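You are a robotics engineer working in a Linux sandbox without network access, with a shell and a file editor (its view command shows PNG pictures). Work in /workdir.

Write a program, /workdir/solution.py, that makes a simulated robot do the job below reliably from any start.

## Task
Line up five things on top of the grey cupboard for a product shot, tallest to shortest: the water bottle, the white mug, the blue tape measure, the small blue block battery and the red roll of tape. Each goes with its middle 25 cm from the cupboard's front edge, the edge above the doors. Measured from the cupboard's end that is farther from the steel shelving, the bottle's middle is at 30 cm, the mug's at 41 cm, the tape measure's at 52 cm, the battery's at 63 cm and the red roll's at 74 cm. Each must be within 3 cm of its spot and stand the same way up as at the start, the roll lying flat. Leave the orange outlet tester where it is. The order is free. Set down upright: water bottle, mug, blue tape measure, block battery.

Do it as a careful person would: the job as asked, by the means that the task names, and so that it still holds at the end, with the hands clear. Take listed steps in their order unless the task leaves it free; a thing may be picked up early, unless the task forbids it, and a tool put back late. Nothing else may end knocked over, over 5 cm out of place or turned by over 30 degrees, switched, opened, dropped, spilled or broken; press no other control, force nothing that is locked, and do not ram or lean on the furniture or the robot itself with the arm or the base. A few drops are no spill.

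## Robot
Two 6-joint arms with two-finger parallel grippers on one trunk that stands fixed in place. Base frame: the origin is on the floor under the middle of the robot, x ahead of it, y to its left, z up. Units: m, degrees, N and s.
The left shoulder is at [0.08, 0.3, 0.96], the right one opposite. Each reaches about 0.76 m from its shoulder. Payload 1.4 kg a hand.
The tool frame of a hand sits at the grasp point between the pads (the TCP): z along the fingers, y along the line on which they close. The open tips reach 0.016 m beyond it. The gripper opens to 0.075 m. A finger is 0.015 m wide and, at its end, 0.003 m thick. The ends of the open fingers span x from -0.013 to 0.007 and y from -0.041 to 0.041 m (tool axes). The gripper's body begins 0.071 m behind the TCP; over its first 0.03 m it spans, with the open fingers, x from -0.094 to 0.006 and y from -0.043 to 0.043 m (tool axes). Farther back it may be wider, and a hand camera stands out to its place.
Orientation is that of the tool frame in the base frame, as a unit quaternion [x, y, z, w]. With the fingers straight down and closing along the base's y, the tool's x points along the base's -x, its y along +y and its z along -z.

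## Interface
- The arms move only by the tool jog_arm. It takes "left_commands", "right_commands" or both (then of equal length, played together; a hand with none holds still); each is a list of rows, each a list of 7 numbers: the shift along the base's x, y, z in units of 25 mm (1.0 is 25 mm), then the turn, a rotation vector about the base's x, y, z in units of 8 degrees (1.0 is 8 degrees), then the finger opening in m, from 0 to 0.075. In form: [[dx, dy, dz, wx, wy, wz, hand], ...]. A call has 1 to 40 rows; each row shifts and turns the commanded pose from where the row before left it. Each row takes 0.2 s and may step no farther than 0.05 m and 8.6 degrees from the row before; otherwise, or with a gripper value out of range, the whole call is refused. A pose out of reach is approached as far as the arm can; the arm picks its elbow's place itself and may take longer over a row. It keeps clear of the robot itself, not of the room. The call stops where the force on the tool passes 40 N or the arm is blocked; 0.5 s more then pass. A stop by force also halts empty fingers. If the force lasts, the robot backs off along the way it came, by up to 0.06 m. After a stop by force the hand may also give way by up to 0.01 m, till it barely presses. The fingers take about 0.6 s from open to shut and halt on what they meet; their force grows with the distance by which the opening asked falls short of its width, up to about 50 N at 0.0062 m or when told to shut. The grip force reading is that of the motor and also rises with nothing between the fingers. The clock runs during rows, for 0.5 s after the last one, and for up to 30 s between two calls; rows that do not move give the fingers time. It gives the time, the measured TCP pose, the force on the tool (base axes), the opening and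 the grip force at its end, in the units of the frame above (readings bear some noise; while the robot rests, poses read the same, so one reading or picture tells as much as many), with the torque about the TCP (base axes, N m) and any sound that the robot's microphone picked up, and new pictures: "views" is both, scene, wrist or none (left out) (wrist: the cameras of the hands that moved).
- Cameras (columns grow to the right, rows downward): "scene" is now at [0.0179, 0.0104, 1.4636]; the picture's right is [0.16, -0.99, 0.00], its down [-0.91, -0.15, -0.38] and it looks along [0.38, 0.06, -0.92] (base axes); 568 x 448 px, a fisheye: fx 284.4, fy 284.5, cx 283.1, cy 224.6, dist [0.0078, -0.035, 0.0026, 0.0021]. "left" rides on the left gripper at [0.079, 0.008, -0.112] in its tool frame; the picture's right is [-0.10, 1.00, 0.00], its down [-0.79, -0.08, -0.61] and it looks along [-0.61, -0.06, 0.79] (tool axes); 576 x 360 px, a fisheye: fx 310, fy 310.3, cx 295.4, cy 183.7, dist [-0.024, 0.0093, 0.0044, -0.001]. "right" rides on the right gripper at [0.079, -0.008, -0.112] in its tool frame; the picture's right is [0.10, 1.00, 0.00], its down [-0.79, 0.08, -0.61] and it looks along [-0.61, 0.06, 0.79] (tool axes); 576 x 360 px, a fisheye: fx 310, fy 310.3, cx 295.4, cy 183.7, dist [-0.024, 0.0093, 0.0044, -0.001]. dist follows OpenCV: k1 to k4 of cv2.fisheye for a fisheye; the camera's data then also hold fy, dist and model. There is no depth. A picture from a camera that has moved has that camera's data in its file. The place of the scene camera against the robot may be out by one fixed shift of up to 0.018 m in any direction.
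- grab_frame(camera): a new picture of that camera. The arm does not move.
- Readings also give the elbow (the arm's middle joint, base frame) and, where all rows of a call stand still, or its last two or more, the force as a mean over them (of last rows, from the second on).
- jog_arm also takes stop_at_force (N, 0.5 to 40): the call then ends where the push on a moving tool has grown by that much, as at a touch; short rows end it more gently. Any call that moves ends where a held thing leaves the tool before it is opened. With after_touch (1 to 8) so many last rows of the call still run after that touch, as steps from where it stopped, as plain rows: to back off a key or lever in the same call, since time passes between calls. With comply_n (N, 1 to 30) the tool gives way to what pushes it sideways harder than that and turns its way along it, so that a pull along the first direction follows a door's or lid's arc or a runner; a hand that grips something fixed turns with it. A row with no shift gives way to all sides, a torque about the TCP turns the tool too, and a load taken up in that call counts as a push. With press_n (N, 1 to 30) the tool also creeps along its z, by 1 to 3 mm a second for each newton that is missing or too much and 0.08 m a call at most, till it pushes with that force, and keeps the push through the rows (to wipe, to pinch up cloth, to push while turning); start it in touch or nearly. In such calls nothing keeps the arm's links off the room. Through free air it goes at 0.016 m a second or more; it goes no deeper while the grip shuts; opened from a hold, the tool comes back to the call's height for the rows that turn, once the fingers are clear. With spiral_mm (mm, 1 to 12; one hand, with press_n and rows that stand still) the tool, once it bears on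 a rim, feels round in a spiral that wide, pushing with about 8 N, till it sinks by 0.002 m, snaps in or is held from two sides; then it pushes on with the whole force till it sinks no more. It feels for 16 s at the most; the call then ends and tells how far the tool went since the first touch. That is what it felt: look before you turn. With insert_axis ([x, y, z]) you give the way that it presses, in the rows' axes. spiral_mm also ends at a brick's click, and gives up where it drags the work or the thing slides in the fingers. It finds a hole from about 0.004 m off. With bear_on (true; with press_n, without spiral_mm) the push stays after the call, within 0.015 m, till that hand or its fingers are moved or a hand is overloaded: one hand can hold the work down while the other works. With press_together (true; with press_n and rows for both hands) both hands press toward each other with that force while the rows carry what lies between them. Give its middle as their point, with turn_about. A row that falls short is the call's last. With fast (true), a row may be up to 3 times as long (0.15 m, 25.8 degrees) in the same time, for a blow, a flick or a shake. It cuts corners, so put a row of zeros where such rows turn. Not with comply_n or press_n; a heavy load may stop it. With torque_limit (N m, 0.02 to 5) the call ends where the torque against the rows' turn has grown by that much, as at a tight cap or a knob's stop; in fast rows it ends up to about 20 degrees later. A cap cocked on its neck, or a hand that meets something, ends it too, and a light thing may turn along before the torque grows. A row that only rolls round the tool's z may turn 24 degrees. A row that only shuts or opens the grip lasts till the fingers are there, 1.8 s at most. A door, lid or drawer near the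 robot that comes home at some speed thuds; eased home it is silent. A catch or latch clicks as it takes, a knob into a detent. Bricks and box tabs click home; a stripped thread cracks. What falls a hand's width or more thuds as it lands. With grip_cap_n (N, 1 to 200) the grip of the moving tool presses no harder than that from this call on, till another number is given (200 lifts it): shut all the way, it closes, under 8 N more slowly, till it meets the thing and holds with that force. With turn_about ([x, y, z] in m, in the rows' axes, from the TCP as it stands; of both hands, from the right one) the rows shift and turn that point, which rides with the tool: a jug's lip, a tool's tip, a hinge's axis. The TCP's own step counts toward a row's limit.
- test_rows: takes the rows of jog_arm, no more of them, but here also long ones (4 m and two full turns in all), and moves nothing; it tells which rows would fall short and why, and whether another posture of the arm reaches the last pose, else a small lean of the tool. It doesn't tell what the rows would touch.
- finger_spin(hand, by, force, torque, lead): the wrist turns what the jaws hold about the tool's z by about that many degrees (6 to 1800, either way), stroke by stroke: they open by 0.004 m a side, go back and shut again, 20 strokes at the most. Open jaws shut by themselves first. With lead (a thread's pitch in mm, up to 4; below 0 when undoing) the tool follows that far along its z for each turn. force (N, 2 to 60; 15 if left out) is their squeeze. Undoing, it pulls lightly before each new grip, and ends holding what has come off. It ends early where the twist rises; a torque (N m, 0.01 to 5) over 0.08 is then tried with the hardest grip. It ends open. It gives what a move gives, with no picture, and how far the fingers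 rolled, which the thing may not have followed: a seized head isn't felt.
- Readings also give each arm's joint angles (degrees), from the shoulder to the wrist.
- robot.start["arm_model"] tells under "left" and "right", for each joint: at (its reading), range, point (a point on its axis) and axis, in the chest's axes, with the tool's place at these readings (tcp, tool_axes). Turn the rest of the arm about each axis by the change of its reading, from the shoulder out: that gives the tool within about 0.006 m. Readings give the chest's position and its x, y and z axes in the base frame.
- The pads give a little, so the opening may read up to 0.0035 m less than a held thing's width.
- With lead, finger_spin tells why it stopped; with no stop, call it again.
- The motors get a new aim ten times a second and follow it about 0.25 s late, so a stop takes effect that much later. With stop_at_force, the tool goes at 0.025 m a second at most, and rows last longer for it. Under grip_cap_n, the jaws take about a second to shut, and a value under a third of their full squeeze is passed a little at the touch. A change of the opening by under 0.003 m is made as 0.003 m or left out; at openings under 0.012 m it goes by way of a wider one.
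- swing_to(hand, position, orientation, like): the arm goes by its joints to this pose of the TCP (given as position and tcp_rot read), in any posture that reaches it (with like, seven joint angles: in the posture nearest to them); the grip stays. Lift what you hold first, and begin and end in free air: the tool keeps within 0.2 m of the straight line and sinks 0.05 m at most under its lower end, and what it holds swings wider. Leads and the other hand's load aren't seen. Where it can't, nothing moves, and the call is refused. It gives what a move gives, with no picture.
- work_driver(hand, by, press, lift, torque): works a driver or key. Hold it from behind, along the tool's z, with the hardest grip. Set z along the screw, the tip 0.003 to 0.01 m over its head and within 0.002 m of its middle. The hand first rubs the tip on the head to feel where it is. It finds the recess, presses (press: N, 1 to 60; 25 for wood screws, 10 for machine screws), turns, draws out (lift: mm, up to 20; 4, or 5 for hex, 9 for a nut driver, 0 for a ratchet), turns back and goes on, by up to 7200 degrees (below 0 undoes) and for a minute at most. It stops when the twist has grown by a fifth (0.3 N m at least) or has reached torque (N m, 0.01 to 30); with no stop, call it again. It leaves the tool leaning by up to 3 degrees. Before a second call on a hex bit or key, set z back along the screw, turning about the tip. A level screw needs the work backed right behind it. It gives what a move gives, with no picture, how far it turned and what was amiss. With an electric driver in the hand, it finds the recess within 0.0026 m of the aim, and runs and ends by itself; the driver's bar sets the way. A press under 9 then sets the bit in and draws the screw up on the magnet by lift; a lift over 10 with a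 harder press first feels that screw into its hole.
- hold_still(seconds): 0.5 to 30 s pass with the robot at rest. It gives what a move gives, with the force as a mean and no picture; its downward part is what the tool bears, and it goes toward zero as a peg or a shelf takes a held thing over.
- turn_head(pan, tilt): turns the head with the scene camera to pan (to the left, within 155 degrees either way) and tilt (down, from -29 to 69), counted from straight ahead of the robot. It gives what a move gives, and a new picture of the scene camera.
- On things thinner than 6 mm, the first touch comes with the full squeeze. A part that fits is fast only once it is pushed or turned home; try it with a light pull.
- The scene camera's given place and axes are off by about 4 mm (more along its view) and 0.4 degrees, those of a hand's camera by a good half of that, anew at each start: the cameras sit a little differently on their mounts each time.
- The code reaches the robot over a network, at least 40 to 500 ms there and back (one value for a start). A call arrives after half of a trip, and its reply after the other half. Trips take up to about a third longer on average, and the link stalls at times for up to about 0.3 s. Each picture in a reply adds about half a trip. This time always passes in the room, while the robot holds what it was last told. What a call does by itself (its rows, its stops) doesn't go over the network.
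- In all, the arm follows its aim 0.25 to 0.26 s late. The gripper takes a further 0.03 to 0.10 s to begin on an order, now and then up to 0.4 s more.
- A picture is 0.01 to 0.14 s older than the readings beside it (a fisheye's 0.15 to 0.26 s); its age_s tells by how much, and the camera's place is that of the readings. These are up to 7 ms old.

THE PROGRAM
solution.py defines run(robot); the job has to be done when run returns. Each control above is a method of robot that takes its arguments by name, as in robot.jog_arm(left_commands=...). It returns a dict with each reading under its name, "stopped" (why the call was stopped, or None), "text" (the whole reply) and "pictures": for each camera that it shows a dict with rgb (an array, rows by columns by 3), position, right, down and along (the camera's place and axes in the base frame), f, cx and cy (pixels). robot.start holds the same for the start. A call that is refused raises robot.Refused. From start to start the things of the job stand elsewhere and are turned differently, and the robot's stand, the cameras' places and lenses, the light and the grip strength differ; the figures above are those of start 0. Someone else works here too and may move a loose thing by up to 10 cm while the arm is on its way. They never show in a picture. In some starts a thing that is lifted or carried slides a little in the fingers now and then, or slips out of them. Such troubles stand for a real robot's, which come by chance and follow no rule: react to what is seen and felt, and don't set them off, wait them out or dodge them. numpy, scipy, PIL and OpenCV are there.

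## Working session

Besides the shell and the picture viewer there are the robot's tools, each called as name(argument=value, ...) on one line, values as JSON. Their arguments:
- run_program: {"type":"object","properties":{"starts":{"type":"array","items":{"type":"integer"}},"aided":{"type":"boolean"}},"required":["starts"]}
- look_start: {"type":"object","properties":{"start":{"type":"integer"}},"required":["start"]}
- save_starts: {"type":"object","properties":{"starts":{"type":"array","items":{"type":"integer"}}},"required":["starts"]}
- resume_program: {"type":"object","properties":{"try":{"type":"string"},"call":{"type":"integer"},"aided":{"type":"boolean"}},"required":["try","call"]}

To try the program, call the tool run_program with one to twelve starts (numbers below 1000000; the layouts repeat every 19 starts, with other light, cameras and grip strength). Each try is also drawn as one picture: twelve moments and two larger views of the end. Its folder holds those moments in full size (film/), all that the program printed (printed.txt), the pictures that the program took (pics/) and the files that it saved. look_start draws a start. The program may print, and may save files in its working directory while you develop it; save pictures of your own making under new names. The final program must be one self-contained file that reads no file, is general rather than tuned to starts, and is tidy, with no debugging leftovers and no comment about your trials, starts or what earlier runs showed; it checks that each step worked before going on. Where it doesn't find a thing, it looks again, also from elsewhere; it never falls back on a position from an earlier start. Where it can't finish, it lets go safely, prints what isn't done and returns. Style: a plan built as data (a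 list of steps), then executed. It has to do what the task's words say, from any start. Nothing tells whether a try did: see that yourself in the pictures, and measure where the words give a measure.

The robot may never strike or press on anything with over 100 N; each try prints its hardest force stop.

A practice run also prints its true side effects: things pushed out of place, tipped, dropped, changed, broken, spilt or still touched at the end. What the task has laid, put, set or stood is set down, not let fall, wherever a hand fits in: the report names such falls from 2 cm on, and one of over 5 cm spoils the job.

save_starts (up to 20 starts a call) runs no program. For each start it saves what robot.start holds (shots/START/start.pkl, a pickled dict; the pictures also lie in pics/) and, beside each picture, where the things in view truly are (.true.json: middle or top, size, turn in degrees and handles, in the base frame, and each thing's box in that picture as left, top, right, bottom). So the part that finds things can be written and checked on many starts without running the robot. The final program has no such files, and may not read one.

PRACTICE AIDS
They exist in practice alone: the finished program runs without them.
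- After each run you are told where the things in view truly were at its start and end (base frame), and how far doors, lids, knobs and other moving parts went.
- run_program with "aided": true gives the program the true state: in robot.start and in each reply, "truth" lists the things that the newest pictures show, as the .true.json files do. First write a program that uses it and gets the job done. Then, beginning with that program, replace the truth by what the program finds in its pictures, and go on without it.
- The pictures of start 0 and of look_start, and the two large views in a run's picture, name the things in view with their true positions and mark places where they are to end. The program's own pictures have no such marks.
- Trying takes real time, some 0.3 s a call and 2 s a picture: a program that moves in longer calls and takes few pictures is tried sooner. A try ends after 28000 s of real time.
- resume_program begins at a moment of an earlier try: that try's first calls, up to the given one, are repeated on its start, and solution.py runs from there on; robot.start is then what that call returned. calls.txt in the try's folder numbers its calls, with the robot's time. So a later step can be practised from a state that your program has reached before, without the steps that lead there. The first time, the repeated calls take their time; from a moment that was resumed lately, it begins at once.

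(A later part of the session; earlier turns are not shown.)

```bash
cd /workdir && cat src/00_head.py src/10_geometry.py src/20_things.py src/30_vision.py
```

```text
"""Line up five things on the cupboard, tallest to shortest.

The head camera maps the cupboard and the things on it.  A planner turns the map
into a list of steps, each of which takes one thing to one spot with one hand.  The
hand cameras tell where the hands truly are.  After every step the map is renewed,
and the plan is made afresh wherever the two no longer agree.

Units are metres and radians, in the robot's base frame.
"""
import heapq
import itertools
from dataclasses import dataclass

import cv2
import numpy as np
from scipy.sparse import csr_matrix
from scipy.sparse.csgraph import dijkstra
from scipy.spatial.transform import Rotation

DEG = np.pi / 180
UP = np.array([0.0, 0.0, 1.0])


# ---------------------------------------------------------------- geometry

def turn(axis, angle):
    """The rotation by an angle about the x, y or z axis (0, 1, 2)."""
    c, s = np.cos(angle), np.sin(angle)
    i, j = (axis + 1) % 3, (axis + 2) % 3
    rot = np.eye(3)
    rot[i, i], rot[i, j], rot[j, i], rot[j, j] = c, -s, s, c
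    return rot


def wrap(angle, period=2 * np.pi):
    return (angle + period / 2) % period - period / 2


@dataclass
class Frame:
    """A place and three axes (the columns of rot)."""
    pos: np.ndarray
    rot: np.ndarray

    def __matmul__(self, other):
        return Frame(self.pos + self.rot @ other.pos, self.rot @ other.rot)

    def __call__(self, points):
        return np.asarray(points) @ self.rot.T + self.pos

    def inverse(self):
        return Frame(-self.rot.T @ self.pos, self.rot.T)

    def shifted(self, shift):
        return Frame(self.pos + shift, self.rot)

    def moved(self, twist):
        """Shifted by twist[:3], and turned about its own origin by twist[3:]."""
        return Frame(self.pos + twist[:3], Rotation.from_rotvec(twist[3:]).as_matrix() @ self.rot)

    def twist_to(self, other):
        return np.r_[other.pos - self.pos, Rotation.from_matrix(other.rot @ self.rot.T).as_rotvec()]


def standing(pose):
    """The frame of something that stands on the cupboard at (x, y, yaw)."""
    return Frame(np.array([pose[0], pose[1], TOP]), turn(2, pose[2]))


def ring(radius, *heights, sides=24):
    a = np.arange(sides) * 2 * np.pi / sides
    return np.vstack([np.c_[radius * np.cos(a), radius * np.sin(a), np.full(sides, z)] for z in heights])


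def block(xs, ys, zs):
    return np.array(list(itertools.product(xs, ys, zs)), float)


def slab(profile, *ys):
    """An (x, z) profile, repeated at each y."""
    return np.array([[x, y, z] for x, z in profile for y in ys])


def arc(x, z, radius, start=0, end=360):
    return [(x + radius * np.cos(a), z + radius * np.sin(a)) for a in np.arange(start, end + 1, 15) * DEG]


# ---------------------------------------------------------------- what is in the room

TOP = 0.88                      # height of the cupboard
LENGTH, DEPTH = 1.0, 0.43       # of its top, whose frame is in the middle of the front edge
DOOR = 0.019                    # how far the doors stand out before that edge
RED, YELLOW, BLUE, DARK, EDGE, SEAM = range(6)      # what an outline shows as in a picture

CUPBOARD_LINES = [
    ((DEPTH, -LENGTH / 2, 0), (DEPTH, LENGTH / 2, 0), EDGE),
    ((0, LENGTH / 2, 0), (DEPTH, LENGTH / 2, 0), EDGE),
    ((0, -LENGTH / 2, 0), (DEPTH, -LENGTH / 2, 0), EDGE),
    ((-0.001, -LENGTH / 2, -0.002), (-0.001, LENGTH / 2, -0.002), SEAM),
    ((-DOOR, 0, -0.01), (-DOOR, 0, -0.3), SEAM),
]


@dataclass
class Mark:
    """A convex part of a thing whose outline can be seen; a flat one only from the side it faces."""
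    points: np.ndarray
    cue: int
    weight: float = 1.0
    facing: tuple = None


@dataclass
class Grasp:
    """How a thing is taken: where the grasp point goes, counted from the middle of its foot."""
    height: float
    pitches: tuple              # in degrees, the best first
    ways_in: tuple              # each a list of (back, up) from the grasp, the first far enough off for a look
    widths: tuple               # between the fingers, when they point along the thing's x or y; round things have one
    weight: float               # N
    ahead: float = 0.0
    aside: float = 0.0          # to the left or the right
    gap: float = 0.014          # at each finger, when open


@dataclass
class Kind:
    """The shape of a thing, about the middle of its foot."""
    marks: list
    solids: list                # convex bodies that make it up
    posts: list                 # upright cylinders (x, y, radius, height) that enclose it
    grasp: Grasp = None
    period: float = 0.0         # the turn after which its marks look the same; 0 if they are round
    middle: float = 0.0         # how far along its x a handle draws its middle


CAP = ring(0.0145, 0.199, 0.2155)
LABEL = ring(0.032, 0.0625, 0.110)
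MUG = np.r_[ring(0.031, 0), ring(0.038, 0.008), ring(0.04, 0.0955)]
HANDLE = slab([(0.035, 0.02), (0.06, 0.035), (0.077, 0.06), (0.072, 0.082), (0.038, 0.088)], -0.006, 0.006)
DISC = arc(0.002, 0.0335, 0.026)
CASE = np.r_[slab([(-0.0305, 0), (0.036, 0)] + arc(0.002, 0.034, 0.032, 0, 180), -0.0148, 0.0148),
             slab(DISC, -0.0175, 0.0175)]
BATTERY = block((-0.012, 0.012), (-0.0078, 0.0078), (0.0005, 0.0435))
ROLL = ring(0.0302, 0, 0.019)
TESTER = block((-0.016, 0.016), (-0.025, 0.025), (0.001, 0.026))

SLANT, DIVE = ((0.06, 0.05), (0.025, 0.02)), ((0.02, 0.08), (0.012, 0.035))
KINDS = {
    'water bottle': Kind(
        [Mark(CAP, YELLOW, 2), Mark(LABEL, EDGE)], [ring(0.032, 0, 0.14), np.r_[ring(0.032, 0.14), CAP]],
        [(0, 0, 0.033, 0.17), (0, 0, 0.02, 0.216)],
        Grasp(0.203, (5, 0, -8), (((0.1, 0.005), (0.045, 0)),), (0.031,), 4.25, ahead=-0.002, gap=0.02)),
    'red roll': Kind(
        [Mark(ROLL, RED)], [ROLL], [(0, 0, 0.031, 0.019)],
        Grasp(0.018, (42, 39), (((0.06, 0.05), (0.03, 0.012), (0.018, 0.002)), ((0.025, 0.08), (0.02, 0.03), (0.012, 0.004))),
              (0.062,), 0.5, ahead=-0.007)),
    'outlet tester': Kind(
        [Mark(TESTER, YELLOW)], [TESTER * [1.1, 1.8, 1.1]], [(0, y, 0.023, 0.028) for y in (-0.025, 0, 0.025)],
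        period=np.pi),
    'tape measure': Kind(
        [Mark(CASE, DARK, 2)] + [Mark(slab(DISC, 0.0175 * s), BLUE, 0.5, (0, s, 0)) for s in (-1, 1)], [CASE],
        [(x, 0, 0.018, 0.067) for x in (-0.022, -0.007, 0.007, 0.022)],
        Grasp(0.046, (37, 33, 43), (SLANT, DIVE), (0.032,), 2.6), np.pi),
    'battery': Kind(
        [Mark(BATTERY, BLUE)], [BATTERY], [(x, 0, 0.012, 0.048) for x in (-0.005, 0.005)],
        Grasp(0.031, (39, 36, 45), (SLANT, DIVE), (0.018, 0.026), 0.45, ahead=-0.003), np.pi),
    'mug': Kind(
        [Mark(MUG, EDGE, 2), Mark(ring(0.036, 0.0955), EDGE, 1, (0, 0, 1))], [MUG, HANDLE],
        [(0, 0, 0.04, 0.096), (0.05, 0, 0.01, 0.09), (0.068, 0, 0.01, 0.09)],
        Grasp(0.089, (35, 32, 29, 26), (((0.03, 0.06), (0.004, 0.028)),), (0.008,), 2.85, ahead=0.002, aside=0.0355),
        middle=0.011),
}
ROUND = {name for name, kind in KINDS.items() if not kind.period}

TOLERANCE = 0.03
FROM_FRONT = 0.25
FROM_END = {'water bottle': 0.30, 'mug': 0.41, 'tape measure': 0.52, 'battery': 0.63, 'red roll': 0.74}


def middle_of(name, pose):
    return standing(pose)([KINDS[name].middle, 0, 0])[:2]


def spot_of(name, cupboard):
    """Where a thing belongs.  Seen from the doors, the shelving stands at the cupboard's right."""
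    return standing(cupboard)([FROM_FRONT, LENGTH / 2 - FROM_END[name], 0])[:2]


def off_spot(name, poses):
    """How far a thing is from its spot, with an allowance for a handle that may or may not count."""
    return np.linalg.norm(middle_of(name, poses[name]) - spot_of(name, poses['cupboard'])) + KINDS[name].middle / 2


# ---------------------------------------------------------------- seeing

CELL = 0.05                     # things are sought in squares of this size
MATCH = 0.45                    # the least agreement with a picture at which a thing counts as seen
HANDLE_YAWS = np.arange(-180, 180, 5) * DEG


def edge_fields(rgb):
    """For each cue, a picture of complex numbers: the strength and direction of its outlines.

    A colour's field points out of the coloured thing.  Plain edges and seams have no
    inside, so their direction is held as a double angle.
    """
    im = cv2.GaussianBlur(rgb.astype(np.float32), (0, 0), 0.8)
    most, least = im.max(2), im.min(2)
    grey = (most - least < 0.25 * most) & (least > 60) & (most < 240)
    if grey.any():
        im *= 140 / np.median(im[grey], axis=0)
    r, g, b = im.transpose(2, 0, 1)
    level = im.mean(2) + 25
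    light = np.log(level)

    def slope(cue, dx, dy):
        return cv2.Sobel(cue, cv2.CV_32F, dx, dy) / (8 if dx + dy == 1 else 4)

    def falling(cue):
        return -slope(cue, 1, 0) - 1j * slope(cue, 0, 1)

    colours = [(r - g - abs(g - b)) / level * 8, (np.minimum(r, g) - b) / level * 11,
               (b - r) / level * 12, np.log(r + 25) * -11]
    edge = falling(light * 45)
    xx, yy, xy = slope(light, 2, 0), slope(light, 0, 2), slope(light, 1, 1)
    seam = (xx - yy + 2j * xy) * 50 * (xx + yy > 0)
    return np.array([falling(c) for c in colours] + [edge ** 2 / (abs(edge) + 1e-6), seam], np.complex64)


@dataclass
class Outline:
    """Points on the outlines that a camera should see, one row each."""
    points: np.ndarray          # in the room
    normal: np.ndarray          # in the picture, outward, as a complex number
    cue: np.ndarray
    weight: np.ndarray
    owner: np.ndarray

    def __getitem__(self, rows):
        return Outline(*(column[rows] for column in vars(self).values()))

    @staticmethod
    def join(outlines):
        return Outline(*map(np.concatenate, zip(*(vars(o).values() for o in outlines))))

    def direction(self):
        return np.where(self.cue >= EDGE, self.normal ** 2, self.normal)


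class View:
    """A fisheye picture and where it was taken from.  Pixels are complex: column + i row."""

    def __init__(self, picture):
        axes = np.array([picture[k] for k in ('right', 'down', 'along')], float).T
        self.camera = Frame(np.array(picture['position'], float), Rotation.from_matrix(axes).as_matrix())
        self.lens = [picture[k] for k in ('f', 'fy', 'cx', 'cy', 'dist')]
        self.height, self.width = picture['rgb'].shape[:2]
        self.sharp = edge_fields(picture['rgb'])
        self.blur, self.blurred = None, None
        self.blind = cv2.dilate(np.uint8(cv2.blur(picture['rgb'].max(2), (9, 9)) < 9), np.ones((15, 15), np.uint8))

    def pixels(self, points):
        fx, fy, cx, cy, dist = self.lens
        local = (points - self.camera.pos) @ self.camera.rot
        off = np.hypot(local[..., 0], local[..., 1]) + 1e-12
        angle = np.minimum(np.arctan2(off, local[..., 2]), 1.5)
        bent = angle * np.polyval([*dist[::-1], 1], angle ** 2) / off
        return cx + fx * bent * local[..., 0] + 1j * (cy + fy * bent * local[..., 1])

    def pixel_slopes(self, points):
        """How each point's pixel moves with the point's x, y and z."""
        return (self.pixels(points[:, None] + 1e-5 * np.eye(3)) - self.pixels(points)[:, None]) / 1e-5

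    def camera_slopes(self, points):
        """How each point's pixel moves with a twist of the camera."""
        slopes = self.pixel_slopes(points)
        return -np.c_[slopes, np.cross(points - self.camera.pos, slopes)]

    def index(self, pixels):
        """Row and column of the nearest pixel, and whether that is inside the picture."""
        col, row = np.rint(pixels.real).astype(int), np.rint(pixels.imag).astype(int)
        inside = (col > 2) & (col < self.width - 3) & (row > 2) & (row < self.height - 3)
        return row * inside, col * inside, inside

    def paint(self, image, points, value, margin=0):
        """Fill the outline of a convex body."""
        if ((points - self.camera.pos) @ self.camera.rot[:, 2]).max() > 0:
            points = np.vstack([points, (points[:, None] + points[::1 + len(points) // 12]).reshape(-1, 3) / 2])
            px = self.pixels(points)
            hull = cv2.convexHull(np.rint(np.c_[px.real, px.imag]).astype(np.int32))
            cv2.fillConvexPoly(image, hull, value)
            if margin:
                cv2.polylines(image, [hull], True, value, 2 * margin)

    def cover(self, poses):
        """For each pixel, how far off the nearest thing stands that it shows."""
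        cover = np.full((self.height, self.width), np.inf, np.float32)
        for name in sorted(set(poses) & set(KINDS), key=lambda n: -self.range(poses[n])):
            for solid in KINDS[name].solids:
                self.paint(cover, standing(poses[name])(solid), float(self.range(poses[name])), 2)
        cover[self.blind > 0] = 0
        return cover

    def range(self, pose):
        return np.hypot(pose[..., 0] - self.camera.pos[0], pose[..., 1] - self.camera.pos[1])

    def trace(self, starts, ends, count, cue, weight, owner):
        """Points spread evenly over the picture of a chain of straight pieces."""
        lengths = abs(self.pixels(ends) - self.pixels(starts)) + 1e-9
        along = (np.arange(count) + 0.5) / count * lengths.sum()
        piece = np.searchsorted(np.cumsum(lengths), along)
        share = 1 - (np.cumsum(lengths)[piece] - along) / lengths[piece]
        step = (ends - starts)[piece]
        points = starts[piece] + share[:, None] * step
        tangent = self.pixels(points + 1e-3 * step) - self.pixels(points) + 1e-15
        return Outline(points, -1j * tangent / abs(tangent), np.full(count, cue),
                       np.full(count, weight / count), np.full(count, owner, object))

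    def silhouette(self, points, cue, weight, owner):
        px = self.pixels(points)
        hull = points[cv2.convexHull(np.float32(np.c_[px.real, px.imag]), returnPoints=False)[:, 0]]
        return self.trace(hull, np.roll(hull, -1, 0), 40, cue, weight, owner)

    def outline(self, name, frame):
        if name == 'cupboard':
            spans = [(frame([a]), frame([b]), np.linalg.norm(np.subtract(a, b)), cue) for a, b, cue in CUPBOARD_LINES]
            return Outline.join([self.trace(a, b, int(100 * size), cue, 2 * size, name) for a, b, size, cue in spans])
        parts = []
        for mark in KINDS[name].marks:
            points = frame(mark.points)
            sight = self.camera.pos - points.mean(0)
            if mark.facing is None or sight @ frame.rot @ mark.facing > 0.25 * np.linalg.norm(sight):
                part, bottom = self.silhouette(points, mark.cue, mark.weight, name), points[:, 2].min()
                parts.append(part if self.camera.pos[2] > bottom else part[part.points[:, 2] > bottom + 0.001])
        return Outline.join(parts)

    def visible(self, poses):
        """The outlines of the cupboard and the things, less what is hidden."""
        cover, parts = self.cover(poses), []
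        for name, pose in poses.items():
            outline = self.outline(name, standing(pose))
            row, col, inside = self.index(self.pixels(outline.points))
            limit = np.inf if name == 'cupboard' else self.range(pose) - 1e-4
            parts.append(outline[inside & (cover[row, col] >= limit)])
        return Outline.join(parts)

    def evidence(self, outline, pixels, blur=0):
        """From -1 to 1: how well the picture agrees with each point of an outline put at these pixels."""
        if blur != self.blur:
            self.blur, self.blurred = blur, self.sharp / np.sqrt(1 + abs(self.sharp) ** 2) * (self.blind == 0)
            if blur:
                for field in self.blurred.view(np.float32).reshape(-1, self.height, self.width, 2):
                    field[:] = cv2.GaussianBlur(field, (0, 0), blur)
        row, col, inside = self.index(pixels)
        return (self.blurred[outline.cue, row, col] * outline.direction().conj()).real * inside

    def grain(self, outline):
        """How exactly each point can be expected, in pixels: to one of them, or to a millimetre."""
        return np.maximum(1, 0.001 * self.lens[0] / np.linalg.norm(outline.points - self.camera.pos, axis=1))

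    def nearest_edges(self, outline, reach):
        """For each point of an outline, how many grains out along its normal the picture has it, and how clearly."""
        steps = np.arange(-reach - 1, reach + 1.01, 0.5)
        px = self.pixels(outline.points)[:, None] + (outline.normal * self.grain(outline))[:, None] * steps
        cols = np.float32(px.real)
        rows = np.float32(px.imag.clip(0, self.height - 1) + outline.cue[:, None] * self.height)
        found = cv2.remap(self.sharp.view(np.float32).reshape(-1, self.width, 2), cols, rows, cv2.INTER_CUBIC)
        profile = (found.view(np.complex64)[..., 0] * outline.direction().conj()[:, None]).real
        before, here, after = profile[:, :-4], profile[:, 2:-2], profile[:, 4:]
        peak = (here >= profile[:, 1:-3]) & (here >= profile[:, 3:-1]) & (here > 0)
        clear = peak * here / np.sqrt(1 + here ** 2)
        best = np.arange(len(px)), np.argmax(clear * np.exp(-0.5 * (steps[2:-2] / reach) ** 2), 1)
        fraction = (after - before)[best] / 2 / np.maximum((2 * here - before - after)[best], 1e-6)
        return steps[2:-2][best[1]] + fraction.clip(-0.5, 0.5), clear[best]

    def matches(self, outline):
        """From 0 to 1: how well the picture bears out each point of an outline."""
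        if len(outline.points) == 0:
            return np.zeros(0)
        off, clear = self.nearest_edges(outline, 2)
        return clear * np.exp(-0.5 * (off / 1.5) ** 2)

    def agreement(self, poses):
        """For each thing: the share of its outline that is in sight, and how well that part is matched."""
        seen, result = self.visible(poses), {}
        for name, pose in poses.items():
            part = seen[seen.owner == name]
            if len(part.points) < 4:
                result[name] = 0.0, 0.0
                continue
            result[name] = (part.weight.sum() / self.outline(name, standing(pose)).weight.sum(),
                            np.average(self.matches(part), weights=part.weight))
        return result

    def align(self, poses, spread, blurs=(8, 5, 3, 2, 1)):
        """Move the camera, within a covariance, to where the picture roughly fits the map."""
        random = np.random.default_rng(0)
        origin, doubt, scatter = self.camera, np.linalg.inv(spread), spread
        for blur in blurs:
            outline = self.visible(poses)
            twists = random.multivariate_normal(np.zeros(6), scatter, 2500)
            px = self.pixels(outline.points) + twists @ self.camera_slopes(outline.points).T
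            away = twists + origin.twist_to(self.camera)
            score = (self.evidence(outline, px, blur) @ outline.weight * max(1, blur / 1.5)
                     - 0.03 * np.einsum('ij,jk,ik->i', away, doubt, away))
            best = twists[np.argsort(-score)[:40]]
            self.camera = self.camera.moved(best[:10].mean(0))
            scatter = 1.5 * np.cov(best.T) + 0.02 * scatter

    def fit(self, poses, freedom, origin, spread, reaches=(4, 3, 2, 2)):
        """Fit the camera and the things' poses to the picture.

        freedom gives the standard deviations (x, y, yaw) of the things that may move, and spread the
        covariance of the camera about origin.  Returns the poses and the covariance of the camera.
        """
        names, now = list(freedom), dict(poses)
        prior = np.diag(np.r_[np.zeros(6), [1 / s ** 2 for n in names for s in freedom[n]]])
        prior[:6, :6] = np.linalg.inv(spread)
        information = prior
        for reach in reaches:
            outline = self.visible(now)
            if len(outline.points) == 0:
                break
            off, clear = self.nearest_edges(outline, reach)
            slopes = (self.camera_slopes(outline.points) * (outline.normal.conj() / self.grain(outline))[:, None]).real
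            columns = [slopes]
            for name in names:
                spin = np.cross(UP, outline.points - standing(now[name]).pos) * (name not in ROUND)
                own = np.c_[-slopes[:, :2], -(slopes[:, :3] * spin).sum(1)]
                columns.append(own * (outline.owner == name)[:, None])
            slopes = np.hstack(columns)
            away = np.concatenate([origin.twist_to(self.camera)] + [now[n] - poses[n] for n in names])
            step = np.zeros(len(prior))
            for _ in range(4):
                weight = 30 * outline.weight * clear ** 2 / (1 + ((off - slopes @ step) / (0.35 * reach)) ** 2) ** 2
                information = prior + slopes.T * weight @ slopes
                step = np.linalg.solve(information, slopes.T * weight @ off - prior @ away)
            self.camera = self.camera.moved(step[:6])
            for name, change in zip(names, step[6:].reshape(-1, 3)):
                now[name] = now[name] + change
        return now, np.linalg.inv(information)[:6, :6]

    def search(self, name, cells, yaws, others, step=0.004, blur=0):
        """The best score and pose of a thing in the square cells with these middles, given the others."""
        ticks = np.arange(-CELL / 2, CELL / 2, step)
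        shifts = block(ticks, ticks, [0])
        cover, best = self.cover(others), (-np.inf, None)
        for middle, yaw in itertools.product(cells, yaws):
            poses = np.r_[middle, yaw] + shifts
            outline = self.outline(name, standing(np.r_[middle, yaw]))
            px = self.pixels(outline.points) + shifts @ self.pixel_slopes(outline.points).T
            row, col, inside = self.index(px)
            shown = inside & (cover[row, col] > self.range(poses)[:, None])
            score = (self.evidence(outline, px, blur) * shown) @ outline.weight / (
                0.75 * shown @ outline.weight + 0.25 * outline.weight.sum())
            for other in set(others) & set(KINDS):
                score[np.hypot(*(poses - others[other])[:, :2].T) < girth(name) + girth(other) - 0.008] = -1
            if score.max() > best[0]:
                best = score.max(), poses[score.argmax()]
        return best

    def find_cupboard(self):
        """The cupboard's pose, or None.  Levels the camera and sets its height by it."""
        cells = block(np.arange(0.35, 0.61, CELL), np.arange(-0.4, 0.41, CELL), [0])[:, :2]
        pose = self.search('cupboard', cells, np.arange(-9, 10, 3) * DEG, {}, step=0.0125, blur=3)[1]
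        origin, spread = self.camera, np.diag(np.r_[1e-4, 1e-4, 0.012, 0.6 * DEG, 0.6 * DEG, 1e-4] ** 2)
        poses = self.fit({'cupboard': pose}, {'cupboard': (0.05, 0.05, 0.1)}, origin, spread, (8, 6, 4, 3, 2, 2))[0]
        return poses['cupboard'] if self.agreement(poses)['cupboard'][1] > 0.65 else None

    def refine(self, name, poses, shift=0.01, spin=0.5):
        """The poses with one thing fitted closely to the picture; the camera stays."""
        return self.fit(poses, {name: (shift, shift, spin)}, self.camera, 1e-10 * np.eye(6))[0]

    def try_turns(self, name, poses):
        """The poses with one thing turned, if the picture shows it clearly better so."""
        tries = [poses] + [self.refine(name, {**poses, name: poses[name] + [0, 0, spin]}, shift=0.004)
                           for spin in np.arange(30 * DEG, KINDS[name].period - 1e-6, 30 * DEG)]
        return max(tries, key=lambda tried: self.agreement(tried)[name][1] + 0.06 * (tried is poses))

    def find(self, name, others):
        """Where a thing stands on the cupboard, or None."""
        cells = standing(others['cupboard'])(
            block(np.arange(0.01, DEPTH, CELL), np.arange(CELL / 2 - LENGTH / 2, LENGTH / 2, CELL), [0]))[:, :2]
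        period = KINDS[name].period
        score, pose = self.search(name, cells, np.arange(0, period or 1e-9, 30 * DEG), others)
        if period:
            score, pose = self.search(name, [pose[:2]], np.arange(0, period, 10 * DEG), others, step=0.002)
        poses = self.refine(name, {**others, name: pose})
        share, match = self.agreement(poses)[name]
        return poses[name] if score > 0.3 and share > 0.25 and match > MATCH else None

    def handle_votes(self, poses):
        """For each of HANDLE_YAWS: how much the picture speaks for the mug's handle pointing that way."""
        if 'mug' not in poses:
            return np.zeros(len(HANDLE_YAWS))
        place, votes = poses['mug'][:2], []
        cover = self.cover({n: p for n, p in poses.items() if n != 'mug'})
        body = np.zeros_like(self.blind)
        self.paint(body, standing(poses['mug'])(MUG), 1)
        cover[body > 0] = np.minimum(cover[body > 0], self.range(place))
        cover[cv2.morphologyEx(body, cv2.MORPH_GRADIENT, np.ones((7, 7), np.uint8)) > 0] = 0    # the body's own edge
        for yaw in HANDLE_YAWS:
            outline = self.silhouette(standing([*place, yaw])(HANDLE), EDGE, 1, 'mug')
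            row, col, inside = self.index(self.pixels(outline.points))
            part = outline[inside & (cover[row, col] > self.range(outline.points))
                           & (np.linalg.norm(outline.points[:, :2] - place, axis=1) > 0.048)]
            votes.append((self.matches(part) - 0.4) @ part.weight)
        return np.array(votes)


def girth(name):
    """How near to its middle another thing can come."""
    return np.abs(KINDS[name].solids[0][:, :2]).max(0).min()
```

```bash
cd /workdir && cat src/40_kinematics.py src/50_arm.py
```

```text
# ---------------------------------------------------------------- the arms' build

SIDES = {'left': 1, 'right': -1}
OFFSET, UPPER_ARM, FOREARM, WRIST = 0.02, 0.264, 0.2522, 0.074
FLANGE = np.array([0.044, 0, 0.1663])               # from the wrist to the grasp point, in tool axes
JOINT_RANGE = np.array([(-100, -80, 0, -68, -80, -110), (100, 110, 152, 95, 80, 110)]) * DEG
WIDEST = 0.075

# A finger in tool axes, with y counted outward from its pad.
FINGER = np.array([(0.004, 0.001, 0.016), (0.005, 0.006, 0), (-0.004, 0, 0.016), (-0.018, 0, 0), (0.006, 0, -0.052),
                   (0.006, 0.024, -0.058), (-0.005, 0.034, -0.062), (-0.06, 0, -0.06), (-0.06, 0.02, -0.062)])


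def stance_frame(stance):
    """The tool's frame for (x, y, z, yaw, pitch): fingers pointing along yaw, pitch below the level.

    They close level, and the hand's camera hangs under them.  Takes rows of stances too.
    """
    stance = np.asarray(stance, float)
    yaw, pitch = stance[..., 3], stance[..., 4]
    along = np.stack([np.cos(pitch) * np.cos(yaw), np.cos(pitch) * np.sin(yaw), -np.sin(pitch)], -1)
    across = np.stack([-np.sin(yaw), np.cos(yaw), 0 * yaw], -1)
    return Frame(stance[..., :3], np.stack([np.cross(across, along), across, along], -1))


def shoulder(side):
    return np.array([0.06, 0.3 * SIDES[side], 0.96])


def forward(side, joints):
    """The tool's frame, and a point on each joint's axis and that axis."""
    rot, point, points, axes = np.eye(3), shoulder(side), [], []
    links = [(2, (OFFSET, 0, 0)), (1, (0, 0, UPPER_ARM)), (1, (0, 0, FOREARM)), (1, (0, 0, WRIST)), (0, (0, 0, 0))]
    for angle, (axis, link) in zip(joints, links):
        points.append(point)
        axes.append(rot[:, axis])
        rot = rot @ turn(axis, angle)
        point = point + rot @ link
    rot = rot @ turn(2, joints[5])
    return Frame(point + rot @ FLANGE, rot), np.array(points + [point]), np.array(axes + [rot[:, 2]])


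def inverse(side, tool):
    """The joints that put the tool there, and how much farther the arm could stretch.  Takes rows too."""
    x, y, z = np.moveaxis(tool.pos - tool.rot @ FLANGE - shoulder(side), -1, 0)
    swing = np.arctan2(y, x)
    axes = np.moveaxis(tool.rot, (-2, -1), (0, 1))
    ahead, across = axes[0] * np.cos(swing) + axes[1] * np.sin(swing), axes[1] * np.cos(swing) - axes[0] * np.sin(swing)
    lean = np.arctan2(ahead[2], axes[2, 2]) % (2 * np.pi)
    out, up = np.hypot(x, y) - OFFSET - WRIST * np.sin(lean), z - WRIST * np.cos(lean)
    span = np.hypot(out, up)
    elbow = np.arccos(np.clip((span ** 2 - UPPER_ARM ** 2 - FOREARM ** 2) / (2 * UPPER_ARM * FOREARM), -1, 1))
    lift = np.arctan2(out, up) - np.arctan2(FOREARM * np.sin(elbow), UPPER_ARM + FOREARM * np.cos(elbow))
    under = ahead * np.cos(lean) - axes[2] * np.sin(lean)
    joints = [swing, lift, elbow, lean - lift - elbow, -np.arcsin(across[2]), np.arctan2(-under[1], under[0])]
    return np.stack(joints, -1), UPPER_ARM + FOREARM - span


def holding_torques(side, joints, weight, centre):
    """What each joint bears for a weight that hangs at this point of the tool."""
    tool, points, axes = forward(side, joints)
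    return weight * np.cross(axes, tool(centre) - points)[:, 2]


def fingers(opening):
    return [(FINGER + [0, opening / 2, 0]) * [1, s, 1] for s in (1, -1)]


def tool_reading(reply, side):
    return Frame(np.array(reply[side + '_position'], float), Rotation.from_quat(reply[side + '_tcp_rot']).as_matrix())


def hand_view(reply, side):
    """The picture of a hand's camera with that hand blanked out, and where the camera sits on the tool."""
    view, tool = View(reply['pictures'][side]), tool_reading(reply, side)
    palm = [block((-0.094, 0.006), (y, y + 0.01), (-0.08, -0.058)) for y in np.arange(-0.06, 0.06, 0.01)]
    for body in fingers(reply[side + '_gripper_width']) + palm:
        view.paint(view.blind, tool(body), 1, 5)
    return view, tool.inverse() @ view.camera


# ---------------------------------------------------------------- moving an arm

ROW_TIME, MOST_ROWS = 0.2, 40


class Trouble(Exception):
    """A step cannot go on as planned."""


@dataclass
class Load:
    weight: float = 0.0
    centre: tuple = (0, 0, 0)   # in tool axes


GIVE = 1 / np.array([75, 75, 100, 10, 10, 10])      # of each joint under a load, per N m
UNREAD_GIVE = 0.1 * GIVE                            # on top of that, and beyond what the motor reads


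def load_torques(side, joints, load):
    return holding_torques(side, joints, load.weight, load.centre)


class Calibration:
    """Where a hand truly is when its joints read so and so: a Kalman filter fed by the hand's pictures.

    The state holds the joints' offsets, the wrist's bending under the hand, a twist of
    the whole arm about its shoulder, and a twist of the camera on its mount.
    """
    SPREAD = np.r_[np.array([0.35, 0.35, 0.35, 2.2, 2.2, 2.2, 4, 4, 4]) * DEG,
                   [0.011] * 3, [0.5 * DEG] * 3, [0.0022] * 3, [0.25 * DEG] * 3]
    DRIFT = np.r_[[0.04 * DEG] * 6, np.zeros(3), [0.0007] * 3, np.zeros(9)]
    PLAY = np.diag(np.r_[[0.0008] * 3, [0.15 * DEG] * 3] ** 2)

    def __init__(self, side):
        self.side, self.state, self.cov = side, np.zeros(len(self.SPREAD)), np.diag(self.SPREAD ** 2)

    def tool(self, joints, load, state=None):
        offset, bending, base, _ = np.split(self.state if state is None else state, [6, 9, 15])
        bent = joints + offset - UNREAD_GIVE * load_torques(self.side, joints, load)
        bent[3:] += bending * holding_torques(self.side, joints, 1, (0, 0, -0.1))[3:]
        pivot = Frame(shoulder(self.side), np.eye(3))
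        return pivot.moved(base) @ pivot.inverse() @ forward(self.side, bent)[0]

    def joints_for(self, goal, load):
        wanted = inverse(self.side, goal.shifted(-self.base_shift()))[0]
        joints = wanted - self.state[:6]
        for _ in range(3):
            joints = joints + wanted - inverse(self.side, self.tool(joints, load).shifted(-self.base_shift()))[0]
        return joints

    def base_shift(self):
        return self.state[9:12]

    def expect(self, joints, mount):
        """The empty hand's camera: its frame, its covariance, and how it depends on the state."""
        def camera(state):
            return self.tool(joints, Load(), state) @ mount.moved(state[-6:])
        frame = camera(self.state)
        slopes = np.array([frame.twist_to(camera(self.state + 1e-5 * e)) / 1e-5 for e in np.eye(len(self.state))]).T
        return frame, slopes @ self.cov @ slopes.T + self.PLAY, slopes

    def learn(self, slopes, spread, twist, spread_after):
        gain = self.cov @ slopes.T @ np.linalg.inv(spread)
        self.state = self.state + gain @ twist
        self.cov = self.cov - gain @ (spread - spread_after) @ gain.T + np.diag(self.DRIFT ** 2)


class Lag:
    """How far each soft joint trails its command: by its give, and by a bias and a friction that are learnt."""
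    FRICTION = np.array([0.2, 0, 0, 0.31, 0.27, 0.27]) * DEG
    FRICTION_PER_TORQUE = 0.13 * DEG
    HAND = Load(12, (-0.044, 0, -0.14))

    def __init__(self, side):
        self.side = side
        self.state = np.r_[np.zeros(6), np.ones(6)]
        self.cov = np.diag(np.r_[[0.2 * DEG] * 6, [0.25] * 6] ** 2)

    def terms(self, joints, heading, load):
        torques = load_torques(self.side, joints, load) + load_torques(self.side, joints, self.HAND)
        return np.c_[np.eye(6), np.diag(heading * (self.FRICTION + self.FRICTION_PER_TORQUE * abs(torques)))]

    def command(self, joints, heading, load):
        """The tool frame to ask for, so that the joints come to rest at these angles."""
        lag = self.terms(joints, heading, load) @ self.state + GIVE * load_torques(self.side, joints, load)
        return forward(self.side, joints + lag)[0]

    def learn(self, joints, heading, command):
        terms = self.terms(joints, heading, Load())
        self.cov = self.cov + np.diag(np.r_[[0.08 * DEG] * 6, [0.04] * 6] ** 2)
        gain = self.cov @ terms.T @ np.linalg.inv(terms @ self.cov @ terms.T + (0.18 * DEG) ** 2 * np.eye(6))
        self.state = self.state + gain @ (inverse(self.side, command)[0] - joints - terms @ self.state)
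        self.cov = self.cov - gain @ terms @ self.cov


def resample(path, shares):
    """Stances at these shares of a path's length; a radian of turn counts as 0.2 m."""
    along = path_lengths(path)
    return np.stack([np.interp(np.asarray(shares) * along[-1], along, c) for c in np.transpose(path)], -1)


def path_lengths(path):
    return np.r_[0, np.cumsum(np.linalg.norm(np.diff(path, axis=0) * [1, 1, 1, 0.2, 0.2], axis=1) + 1e-9)]


def rows_for(path, speed):
    return int(np.ceil(max(3, path_lengths(path)[-1] / speed / ROW_TIME + 1)))


class Arm:
    """Takes a hand through true stances, allowing for its calibration and its lag."""

    def __init__(self, robot, side):
        self.robot, self.side = robot, side
        self.calibration, self.lag = Calibration(side), Lag(side)
        self.reply = robot.start
        self.command = tool_reading(robot.start, side)
        self.command_known = True       # a stop resets the command to a pose that no reading tells
        self.heading = np.zeros(6)      # from -1 to 1: the way each joint last went
        self.opening = WIDEST
        self.aim = self.stance()
        self.failed_grips = []

    def joints(self):
        return inverse(self.side, tool_reading(self.reply, self.side))[0]

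    def tool(self):
        return self.calibration.tool(self.joints(), Load())

    def stance(self):
        tool = self.tool()
        across, along = tool.rot[:, 1], tool.rot[:, 2]
        yaw = np.arctan2(-across[0], across[1])
        return np.r_[tool.pos, yaw, np.arctan2(-along[2], along[:2] @ [np.cos(yaw), np.sin(yaw)])]

    def width(self):
        return self.reply[self.side + '_gripper_width']

    def shut_on_nothing(self):
        return self.width() < 0.003

    def send(self, commands, openings, views='none'):
        """Play commanded tool frames, one row each; frames too far apart get rows between them."""
        rows, frames = [], []
        for before, frame, opening in zip([self.command] + commands, commands, np.clip(openings, 0, WIDEST)):
            twist = before.twist_to(frame)
            parts = int(1 + max(np.linalg.norm(twist[:3]) / 0.048, np.linalg.norm(twist[3:]) / (8.3 * DEG)))
            rows += [[*map(float, twist / parts / ([0.025] * 3 + [8 * DEG] * 3)), float(opening)]] * parts
            frames += [before.moved(twist * (k + 1) / parts) for k in range(parts)]
        while rows:
            now, rows = rows[:MOST_ROWS], rows[MOST_ROWS:]
            try:
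                self.reply = self.robot.jog_arm(**{self.side + '_commands': now}, views='none' if rows else views)
            except self.robot.Refused as refusal:
                self.aim = self.stance()
                raise Trouble(f'the {self.side} arm: {refusal}') from refusal
            self.command, self.opening, frames = frames[len(now) - 1], now[-1][6], frames[MOST_ROWS:]
            if self.reply['stopped']:
                self.command, self.command_known = tool_reading(self.reply, self.side), False
                self.aim, self.heading = self.stance(), np.zeros(6)
                raise Trouble(f"the {self.side} arm: {self.reply['stopped']}")

    def play(self, legs, centre=(0, 0, 0), opening=None, views='none'):
        """Go through legs (path, rows, weight), each smoothly from rest to rest.

        Over a leg the hand comes to bear its weight, which hangs at centre in tool axes.
        """
        previous, borne, commands = self.joints(), 0.0, []
        for path, count, weight in legs:
            path = np.vstack([self.aim, path])
            shares = 0.5 - 0.5 * np.cos(np.pi * np.arange(1, count + 1) / count)
            for share, stance in zip(shares, resample(path, shares)):
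                load = Load(borne + share * (weight - borne), centre)
                joints = self.calibration.joints_for(stance_frame(stance), load)
                self.heading = np.clip(self.heading + (joints - previous) / (0.12 * DEG), -1, 1)
                commands.append(self.lag.command(joints, self.heading, load))
                previous = joints
            self.aim, borne = path[-1], weight
        openings = np.linspace(self.opening, self.opening if opening is None else opening, len(commands))
        self.send(commands + commands[-1:], [*openings, openings[-1]], views)

    def follow(self, path, speed=0.08, opening=None, views='none'):
        """Take the empty hand along a path through free air, and learn its lag."""
        self.play([(path, rows_for(np.vstack([self.aim, path]), speed), 0)], opening=opening, views=views)
        if self.command_known:
            self.lag.learn(self.joints(), self.heading, self.command)
        else:
            self.command, self.command_known = self.lag.command(self.joints(), self.heading, Load()), True

    def convey(self, path, load):
        """Take over a load at the start of a path, lift it, carry it, and hand it back to the cupboard at the end.

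        All in one call: one that ends with the soft joints wound up by a load may be stopped as blocked.
        """
        taking, lifting = int(2 + load.weight), rows_for(path[:2], 0.03)
        carrying = min(rows_for(path[1:-1], 0.06), MOST_ROWS - 1 - 2 * (taking + lifting))
        self.play([(path[0], taking, load.weight), (path[1], lifting, load.weight), (path[2:-1], carrying, load.weight),
                   (path[-1], lifting, load.weight), (path[-1] - [0, 0, 0.002, 0, 0], taking, 0)], load.centre)

    def settle(self, tolerance, tries):
        """Correct the stance until the hand is within a tolerance of its aim."""
        for _ in range(tries):
            if self.miss() > tolerance:
                self.follow([self.aim])

    def miss(self):
        return np.linalg.norm(self.tool().pos - self.aim[:3])

    def work_fingers(self, openings):
        self.send([self.command] * len(openings), openings)

    def relax(self):
        """Let the command rest where the hand is, so that it presses on nothing."""
        self.aim, self.heading = self.stance(), np.zeros(6)
        self.send([self.lag.command(self.joints(), self.heading, Load())] * 2, [self.opening] * 2)
```

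```bash
cd /workdir && cat src/60_plan.py
```

```text
# ---------------------------------------------------------------- planning

CLOSE_ENOUGH = 0.019            # from its spot, as seen, for a thing to count as placed
SHORT = (0.004, 0.007, 0.01, 0.013)     # aims short of a spot: things creep forward when set down, and reach is scarce
LIFTS = (0.016, 0.032)          # things are carried low, and come to no harm if they slip out
YAWS = np.arange(-70, 71, 10) * DEG
SHELVING = [(x, -LENGTH / 2 - 0.07, 0.05, 1.0) for x in np.arange(-0.05, DEPTH, 0.05)]


@dataclass
class Step:
    """One hand takes one thing to a new pose.  The paths are rows of stances."""
    name: str
    side: str
    start: np.ndarray
    end: np.ndarray
    width: float
    reach: np.ndarray           # from rest to the first look at the thing
    way_in: np.ndarray          # on to the grasp
    carry: np.ndarray           # from the grasp to the release
    way_out: np.ndarray         # and back to rest
    cost: float


def rest_stance(side):
    return np.array([0.24, 0.43 * SIDES[side], 1.05, 32 * DEG * SIDES[side], 45 * DEG])


def opening_for(name, width):
    return min(WIDEST, width + 2 * KINDS[name].grasp.gap)


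def posts_of(poses):
    """The upright cylinders (x, y, radius, top) that a hand has to keep clear of."""
    rows = []
    for name, pose in poses.items():
        posts = np.array(SHELVING if name == 'cupboard' else KINDS[name].posts, float)
        rows.append(np.c_[standing(pose)(posts[:, :3])[:, :2], posts[:, 2], TOP + posts[:, 3]])
    return np.vstack(rows)


def hand_balls(opening):
    """Balls (x, y, z, radius) in tool axes that enclose the hand with its camera."""
    finger = [(0.002, 0.001, 0.014, 0.003), (0, 0.002, 0, 0.005), (-0.002, 0.005, -0.017, 0.008),
              (-0.005, 0.011, -0.036, 0.011), (-0.006, 0.02, -0.056, 0.013), (-0.04, 0.01, -0.05, 0.018)]
    balls = [(x, s * (y + opening / 2), z, r) for x, y, z, r in finger for s in (-1, 1)]
    balls += [(x, y, -0.08, 0.02) for x in (-0.014, -0.06) for y in (-0.033, 0, 0.033)]
    balls += [(x, 0, z, 0.04) for x, z in [(-0.044, -0.125), (-0.044, -0.166), (-0.105, -0.166), (-0.1, -0.21), (-0.044, -0.22)]]
    return np.array(balls + [(0.02, 0, -0.105, 0.012), (0.046, 0, -0.108, 0.012), (0.079, 0, -0.112, 0.02)])


def risk(clearance, reserve):
    """What a pose costs for coming near to things, or to the limit of the arm's reach."""
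    cost = (0.012 / np.maximum(clearance, 1e-4)) ** 2 + (0.008 / np.maximum(reserve + 0.002, 1e-4)) ** 2
    return np.where((clearance > 0.003) & (reserve > 0.002), cost, np.inf)


class StepPlanner:
    """Finds the safest way for one hand to move one thing, with all else standing still."""

    def __init__(self, name, poses, arm):
        self.name, self.pose, self.side = name, poses[name], arm.side
        self.base_shift, self.failed_grips = arm.calibration.base_shift(), arm.failed_grips
        self.grasp = KINDS[name].grasp
        self.others = posts_of({n: p for n, p in poses.items() if n != name})

    def risks(self, stances, balls, posts, held=()):
        """The risk of each stance.  held are the carried posts (ahead, left, radius, down to their foot)."""
        tool = stance_frame(stances)
        joints, reserve = inverse(self.side, tool.shifted(-self.base_shift))
        reserve[((joints < JOINT_RANGE[0]) | (joints > JOINT_RANGE[1])).any(1)] = 0
        clearance = np.full(len(stances), 0.2)
        usable = reserve > 0
        if not usable.any():
            return risk(clearance, reserve)
        pos, rot, heading = tool.pos[usable], tool.rot[usable], np.exp(1j * stances[usable, 3])
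        probes = [(pos + rot @ ball[:3], ball[3]) for ball in balls]
        wrist = pos - rot @ FLANGE
        probes += [(wrist + share * (shoulder(self.side) + 0.1 * UP - wrist), 0.05) for share in (0.2, 0.35, 0.5)]
        probes = [(p[:, 0] + 1j * p[:, 1], radius, p[:, 2] - radius) for p, radius in probes]
        probes += [(pos[:, 0] + 1j * pos[:, 1] + heading * (ahead + 1j * left), radius, pos[:, 2] - down)
                   for ahead, left, radius, down in held]
        least = clearance[usable]
        for place, radius, bottom in probes:
            near = posts[posts[:, 3] > bottom.min() - 0.04]
            if len(near):
                beside = abs(place - (near[:, :1] + 1j * near[:, 1:2])) - radius - near[:, 2:3]
                least = np.minimum(least, np.maximum(beside, bottom - near[:, 3:]).min(0))
        clearance[usable] = least
        return risk(clearance, reserve)

    def path_risk(self, path, *obstacles):
        count = int(path_lengths(path)[-1] / 0.008) + 2
        return self.risks(resample(path, np.linspace(0, 1, count)), *obstacles).max()

    def stance_at(self, pose, yaw, pitch, aside):
        place = standing([*pose[:2], yaw])([self.grasp.ahead, aside, self.grasp.height])
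        return np.r_[place, yaw, pitch]

    def access(self, stance, pose, width):
        """The safest way between rest and a grasp of the thing at pose: its risk, the reach and the way in."""
        balls, ahead = hand_balls(opening_for(self.name, width)), np.r_[np.cos(stance[3]), np.sin(stance[3]), 0, 0, 0]
        everything, best = np.r_[self.others, posts_of({self.name: pose})], (np.inf, None, None)
        for rank, way in enumerate(self.grasp.ways_in):
            way_in = np.array([stance - back * ahead + [0, 0, up, 0, 0] for back, up in way] + [stance])
            near = 0.3 * rank + self.path_risk(way_in, balls, self.others)
            for height in (1.03, 1.16):
                if near <= best[0]:
                    above = np.r_[way_in[0, :2], max(height, way_in[0, 2]), stance[3:]]
                    gate = above - ahead * np.clip((above[0] - 0.4) / ahead[0], 0, 0.12)
                    gate[0] = min(gate[0], 0.4)
                    reach = np.array([rest_stance(self.side), gate, above, way_in[0]])
                    cost = near + 0.5 * self.path_risk(reach, balls, everything)
                    best = (cost, reach, way_in) if cost < best[0] or best[1] is None else best
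        return best

    def best_accesses(self, options, width_of, count=3):
        """Of options (cost, stance, pose), the few with the safest access, as (cost, option, reach, way in)."""
        stances = np.array([o[1] for o in options])
        widest = hand_balls(opening_for(self.name, max(self.grasp.widths)))
        first = np.array([o[0] for o in options]) + self.risks(stances, widest, self.others)
        found = []
        for index in np.argsort(first)[:3 * count]:
            if np.isfinite(first[index]) and (len(found) < count or first[index] < found[count - 1][0]):
                cost, stance, pose = options[index]
                danger, reach, way_in = self.access(stance, pose, width_of(stance))
                if np.isfinite(danger):
                    found = sorted(found + [(cost + danger, pose, reach, way_in)], key=lambda f: f[0])
        return found[:count]

    def awkward(self, stance):
        """What a grasp costs for bending the wrist aside, and for being like one that has failed."""
        out = stance[:2] - shoulder(self.side)[:2]
        like = sum(np.exp(-np.sum(((stance - grip) / [0.02, 0.02, 0.02, 0.2, 0.2]) ** 2)) for grip in self.failed_grips)
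        return 0.4 * (stance[3] - np.arctan2(out[1], out[0])) ** 2 + like

    def faces(self, yaw):
        """The width that the fingers meet at this yaw, and how far the hand is off square with it."""
        widths = self.grasp.widths
        if not KINDS[self.name].period:
            return widths[0], 0.0
        skew = wrap(yaw - self.pose[2], np.pi / len(widths))
        return widths[int(round((yaw - skew - self.pose[2]) / (np.pi / 2))) % 2 % len(widths)], skew

    def picks(self, pitch, aside):
        options = []
        for yaw in YAWS + wrap(self.pose[2], 10 * DEG):
            stance, skew = self.stance_at(self.pose, yaw, pitch, aside), self.faces(yaw)[1]
            if abs(skew) < 25 * DEG:
                options.append((self.awkward(stance) + 0.6 * (skew / (10 * DEG)) ** 2, stance, self.pose))
        return self.best_accesses(options, lambda stance: self.faces(stance[3])[0]) if options else []

    def places(self, grip, aside, spot):
        width, skew = self.faces(grip[3])
        options = []
        for yaw, (rank, short) in itertools.product(YAWS, enumerate(SHORT)):
            pose = np.array([0, 0, self.pose[2] + skew + yaw - grip[3]])
            pose[:2] = spot - middle_of(self.name, pose) - [short, 0]
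            stance = self.stance_at(pose, yaw, grip[4], aside)
            cost = self.awkward(stance) + 0.1 * (yaw - grip[3]) ** 2 + 0.12 * rank ** 2
            options.append((cost, stance, pose))
        return self.best_accesses(options, lambda stance: width)

    def route(self, grip, release, lift, bound):
        """The safest low path from the grasp to the release, and its risk, if that can be under a bound."""
        width, skew = self.faces(grip[3])
        posts = posts_of({self.name: self.pose + [0, 0, skew]})
        place = (posts[:, 0] - grip[0] + 1j * (posts[:, 1] - grip[1])) * np.exp(-1j * grip[3])
        held = np.c_[place.real, place.imag, posts[:, 2], np.full(len(posts), self.grasp.height)]
        obstacles = hand_balls(width), self.others, held
        ends = np.array([grip, release]) + [0, 0, lift, 0, 0]
        least = self.risks(np.r_[ends, [release]], *obstacles).max()
        if least >= bound:
            return np.inf, None
        best = self.path_risk(ends, *obstacles), ends
        if best[0] > least + 0.25:
            detour = self.detour(ends, obstacles)
            if detour is not None:
                best = min(best, (self.path_risk(detour, *obstacles) + 0.1, detour), key=lambda b: b[0])
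        return max(best[0], least), np.vstack([grip, best[1], release])

    def detour(self, ends, obstacles, cell=0.012):
        """The cheapest way between two stances over a grid of x, y and yaw, smoothed."""
        axes = [np.arange(0.46, 0.76, cell), np.arange(ends[:, 1].min() - 0.13, ends[:, 1].max() + 0.13, cell),
                [ends[0, 2]], np.arange(ends[:, 3].min() - 30 * DEG, ends[:, 3].max() + 35 * DEG, 10 * DEG), [ends[0, 4]]]
        grid = np.stack(np.meshgrid(*axes, indexing='ij'), -1)[:, :, 0, :, 0]
        nodes, number = grid.reshape(-1, 5), np.arange(grid[..., 0].size).reshape(grid.shape[:3])
        cost = 0.3 + np.minimum(self.risks(nodes, *obstacles), 50) ** 2
        links = [(number[:-1], number[1:]), (number[:, :-1], number[:, 1:]), (number[..., :-1], number[..., 1:]),
                 (number[:-1, :-1], number[1:, 1:]), (number[:-1, 1:], number[1:, :-1])]
        a, b = (np.concatenate([link[k].ravel() for link in links]) for k in (0, 1))
        scale = [1, 1, 1, 0.1, 0]
        graph = csr_matrix(((cost[a] + cost[b]) * np.linalg.norm((nodes[a] - nodes[b]) * scale, axis=1), (a, b)),
                           (len(nodes),) * 2)
        first, node = (np.argmin(np.linalg.norm((nodes - end) * scale, axis=1) + 1e-4 * np.sqrt(cost)) for end in ends)
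        before, path = dijkstra(graph, False, first, return_predecessors=True)[1], [ends[1]]
        while node >= 0:
            path, node = [nodes[node]] + path, before[node]
        path = np.array([ends[0]] + path)
        for _ in range(4):
            path[1:-1] = (path[:-2] + 2 * path[1:-1] + path[2:]) / 4
        return path

    def step_to(self, spot, bound):
        """The cheapest step that brings the thing's middle to a spot, if it costs less than a bound."""
        candidates = []
        for (rank, pitch), aside in itertools.product(enumerate(self.grasp.pitches), {self.grasp.aside, -self.grasp.aside}):
            for pick in self.picks(pitch * DEG, aside):
                if not candidates or pick[0] + 0.2 * rank < min(c[0] for c in candidates) + 0.5:
                    candidates += [(0.2 * rank + pick[0] + place[0], pick, place)
                                   for place in self.places(pick[3][-1], aside, spot)]
        step = None
        for cost, (_, _, reach, way_in), (_, end, back, way_out) in sorted(candidates, key=lambda c: c[0])[:5]:
            for rank, lift in enumerate(LIFTS):
                danger, carry = self.route(way_in[-1], way_out[-1], lift, bound - cost - 0.5 * rank)
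                if cost + danger + 0.5 * rank < bound:
                    step = Step(self.name, self.side, self.pose, end, self.faces(way_in[-1, 3])[0], reach, way_in,
                                carry, np.r_[back, way_out][::-1], cost + danger + 0.5 * rank)
                    bound = step.cost - 0.2
        return step


def plan_step(name, spot, poses, arms):
    step = None
    for arm in sorted(arms, key=lambda a: np.linalg.norm(shoulder(a.side)[:2] - (spot + poses[name][:2]) / 2)):
        step = StepPlanner(name, poses, arm).step_to(spot, step.cost if step else 40) or step
    return step


def waiting_spots(name, poses, count=2):
    """Places where a thing would be in nobody's way for a while."""
    cupboard = standing(poses['cupboard'])
    spots = cupboard(block(np.arange(0.05, 0.26, 0.025), np.arange(-0.42, 0.43, 0.02), [0]))[:, :2]
    busy = [p[:2] for n, p in poses.items() if n in KINDS and n != name]
    for other in set(FROM_END) - {name}:
        if other in poses and off_spot(other, poses) > CLOSE_ENOUGH:
            for end in (poses[other][:2], spot_of(other, poses['cupboard'])):
                busy += [end - [back, 0] for back in (0, 0.07, 0.14)]
    room = np.linalg.norm(spots[:, None] - busy, axis=2).min(1) if busy else np.ones(len(spots))
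    reach = np.min([np.linalg.norm(spots - shoulder(s)[:2], axis=1) for s in SIDES], 0)
    score = np.minimum(room, 0.11) - 0.15 * np.linalg.norm(spots - poses[name][:2], axis=1) - (reach > 0.64)
    chosen = []
    for _ in range(count):
        chosen.append(spots[score.argmax()])
        score[np.linalg.norm(spots - chosen[-1], axis=1) < 0.1] = -2
    return chosen


def make_plan(poses, names, arms, effort=90):
    """A list of steps that brings the named things to their spots, or as many of them as it can.

    Best-first search over the order.  A thing may be put aside first, but only once.
    """
    def offer(cost, poses, steps):
        left = [n for n in names if off_spot(n, poses) > CLOSE_ENOUGH]
        reached.append((len(left), cost, steps))
        if not left:
            heapq.heappush(queue, (cost, next(tick), cost, poses, steps, None, None))
        for name in left:
            moves = [(0, spot_of(name, poses['cupboard']))]
            if len(left) > 1 and all(step.name != name for step in steps):
                moves += [(3 + k, spot) for k, spot in enumerate(waiting_spots(name, poses))]
            for extra, spot in moves:
                heapq.heappush(queue, (cost + extra + 3 * len(left), next(tick), cost, poses, steps, name, spot))

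    queue, reached, tick, known = [], [], itertools.count(), {}
    offer(0, poses, [])
    while queue and effort:
        _, _, cost, poses, steps, name, spot = heapq.heappop(queue)
        if name is None:
            return steps
        key = name, spot.round(3).tobytes(), np.round([middle_of(n, poses[n]) / 0.03 for n in names]).tobytes()
        if key not in known:
            known[key], effort = True, effort - 1
            step = plan_step(name, spot, poses, arms)
            if step:
                offer(cost + 1 + step.cost, {**poses, name: step.end}, steps + [step])
    return min(reached, key=lambda r: r[:2])[2]
```

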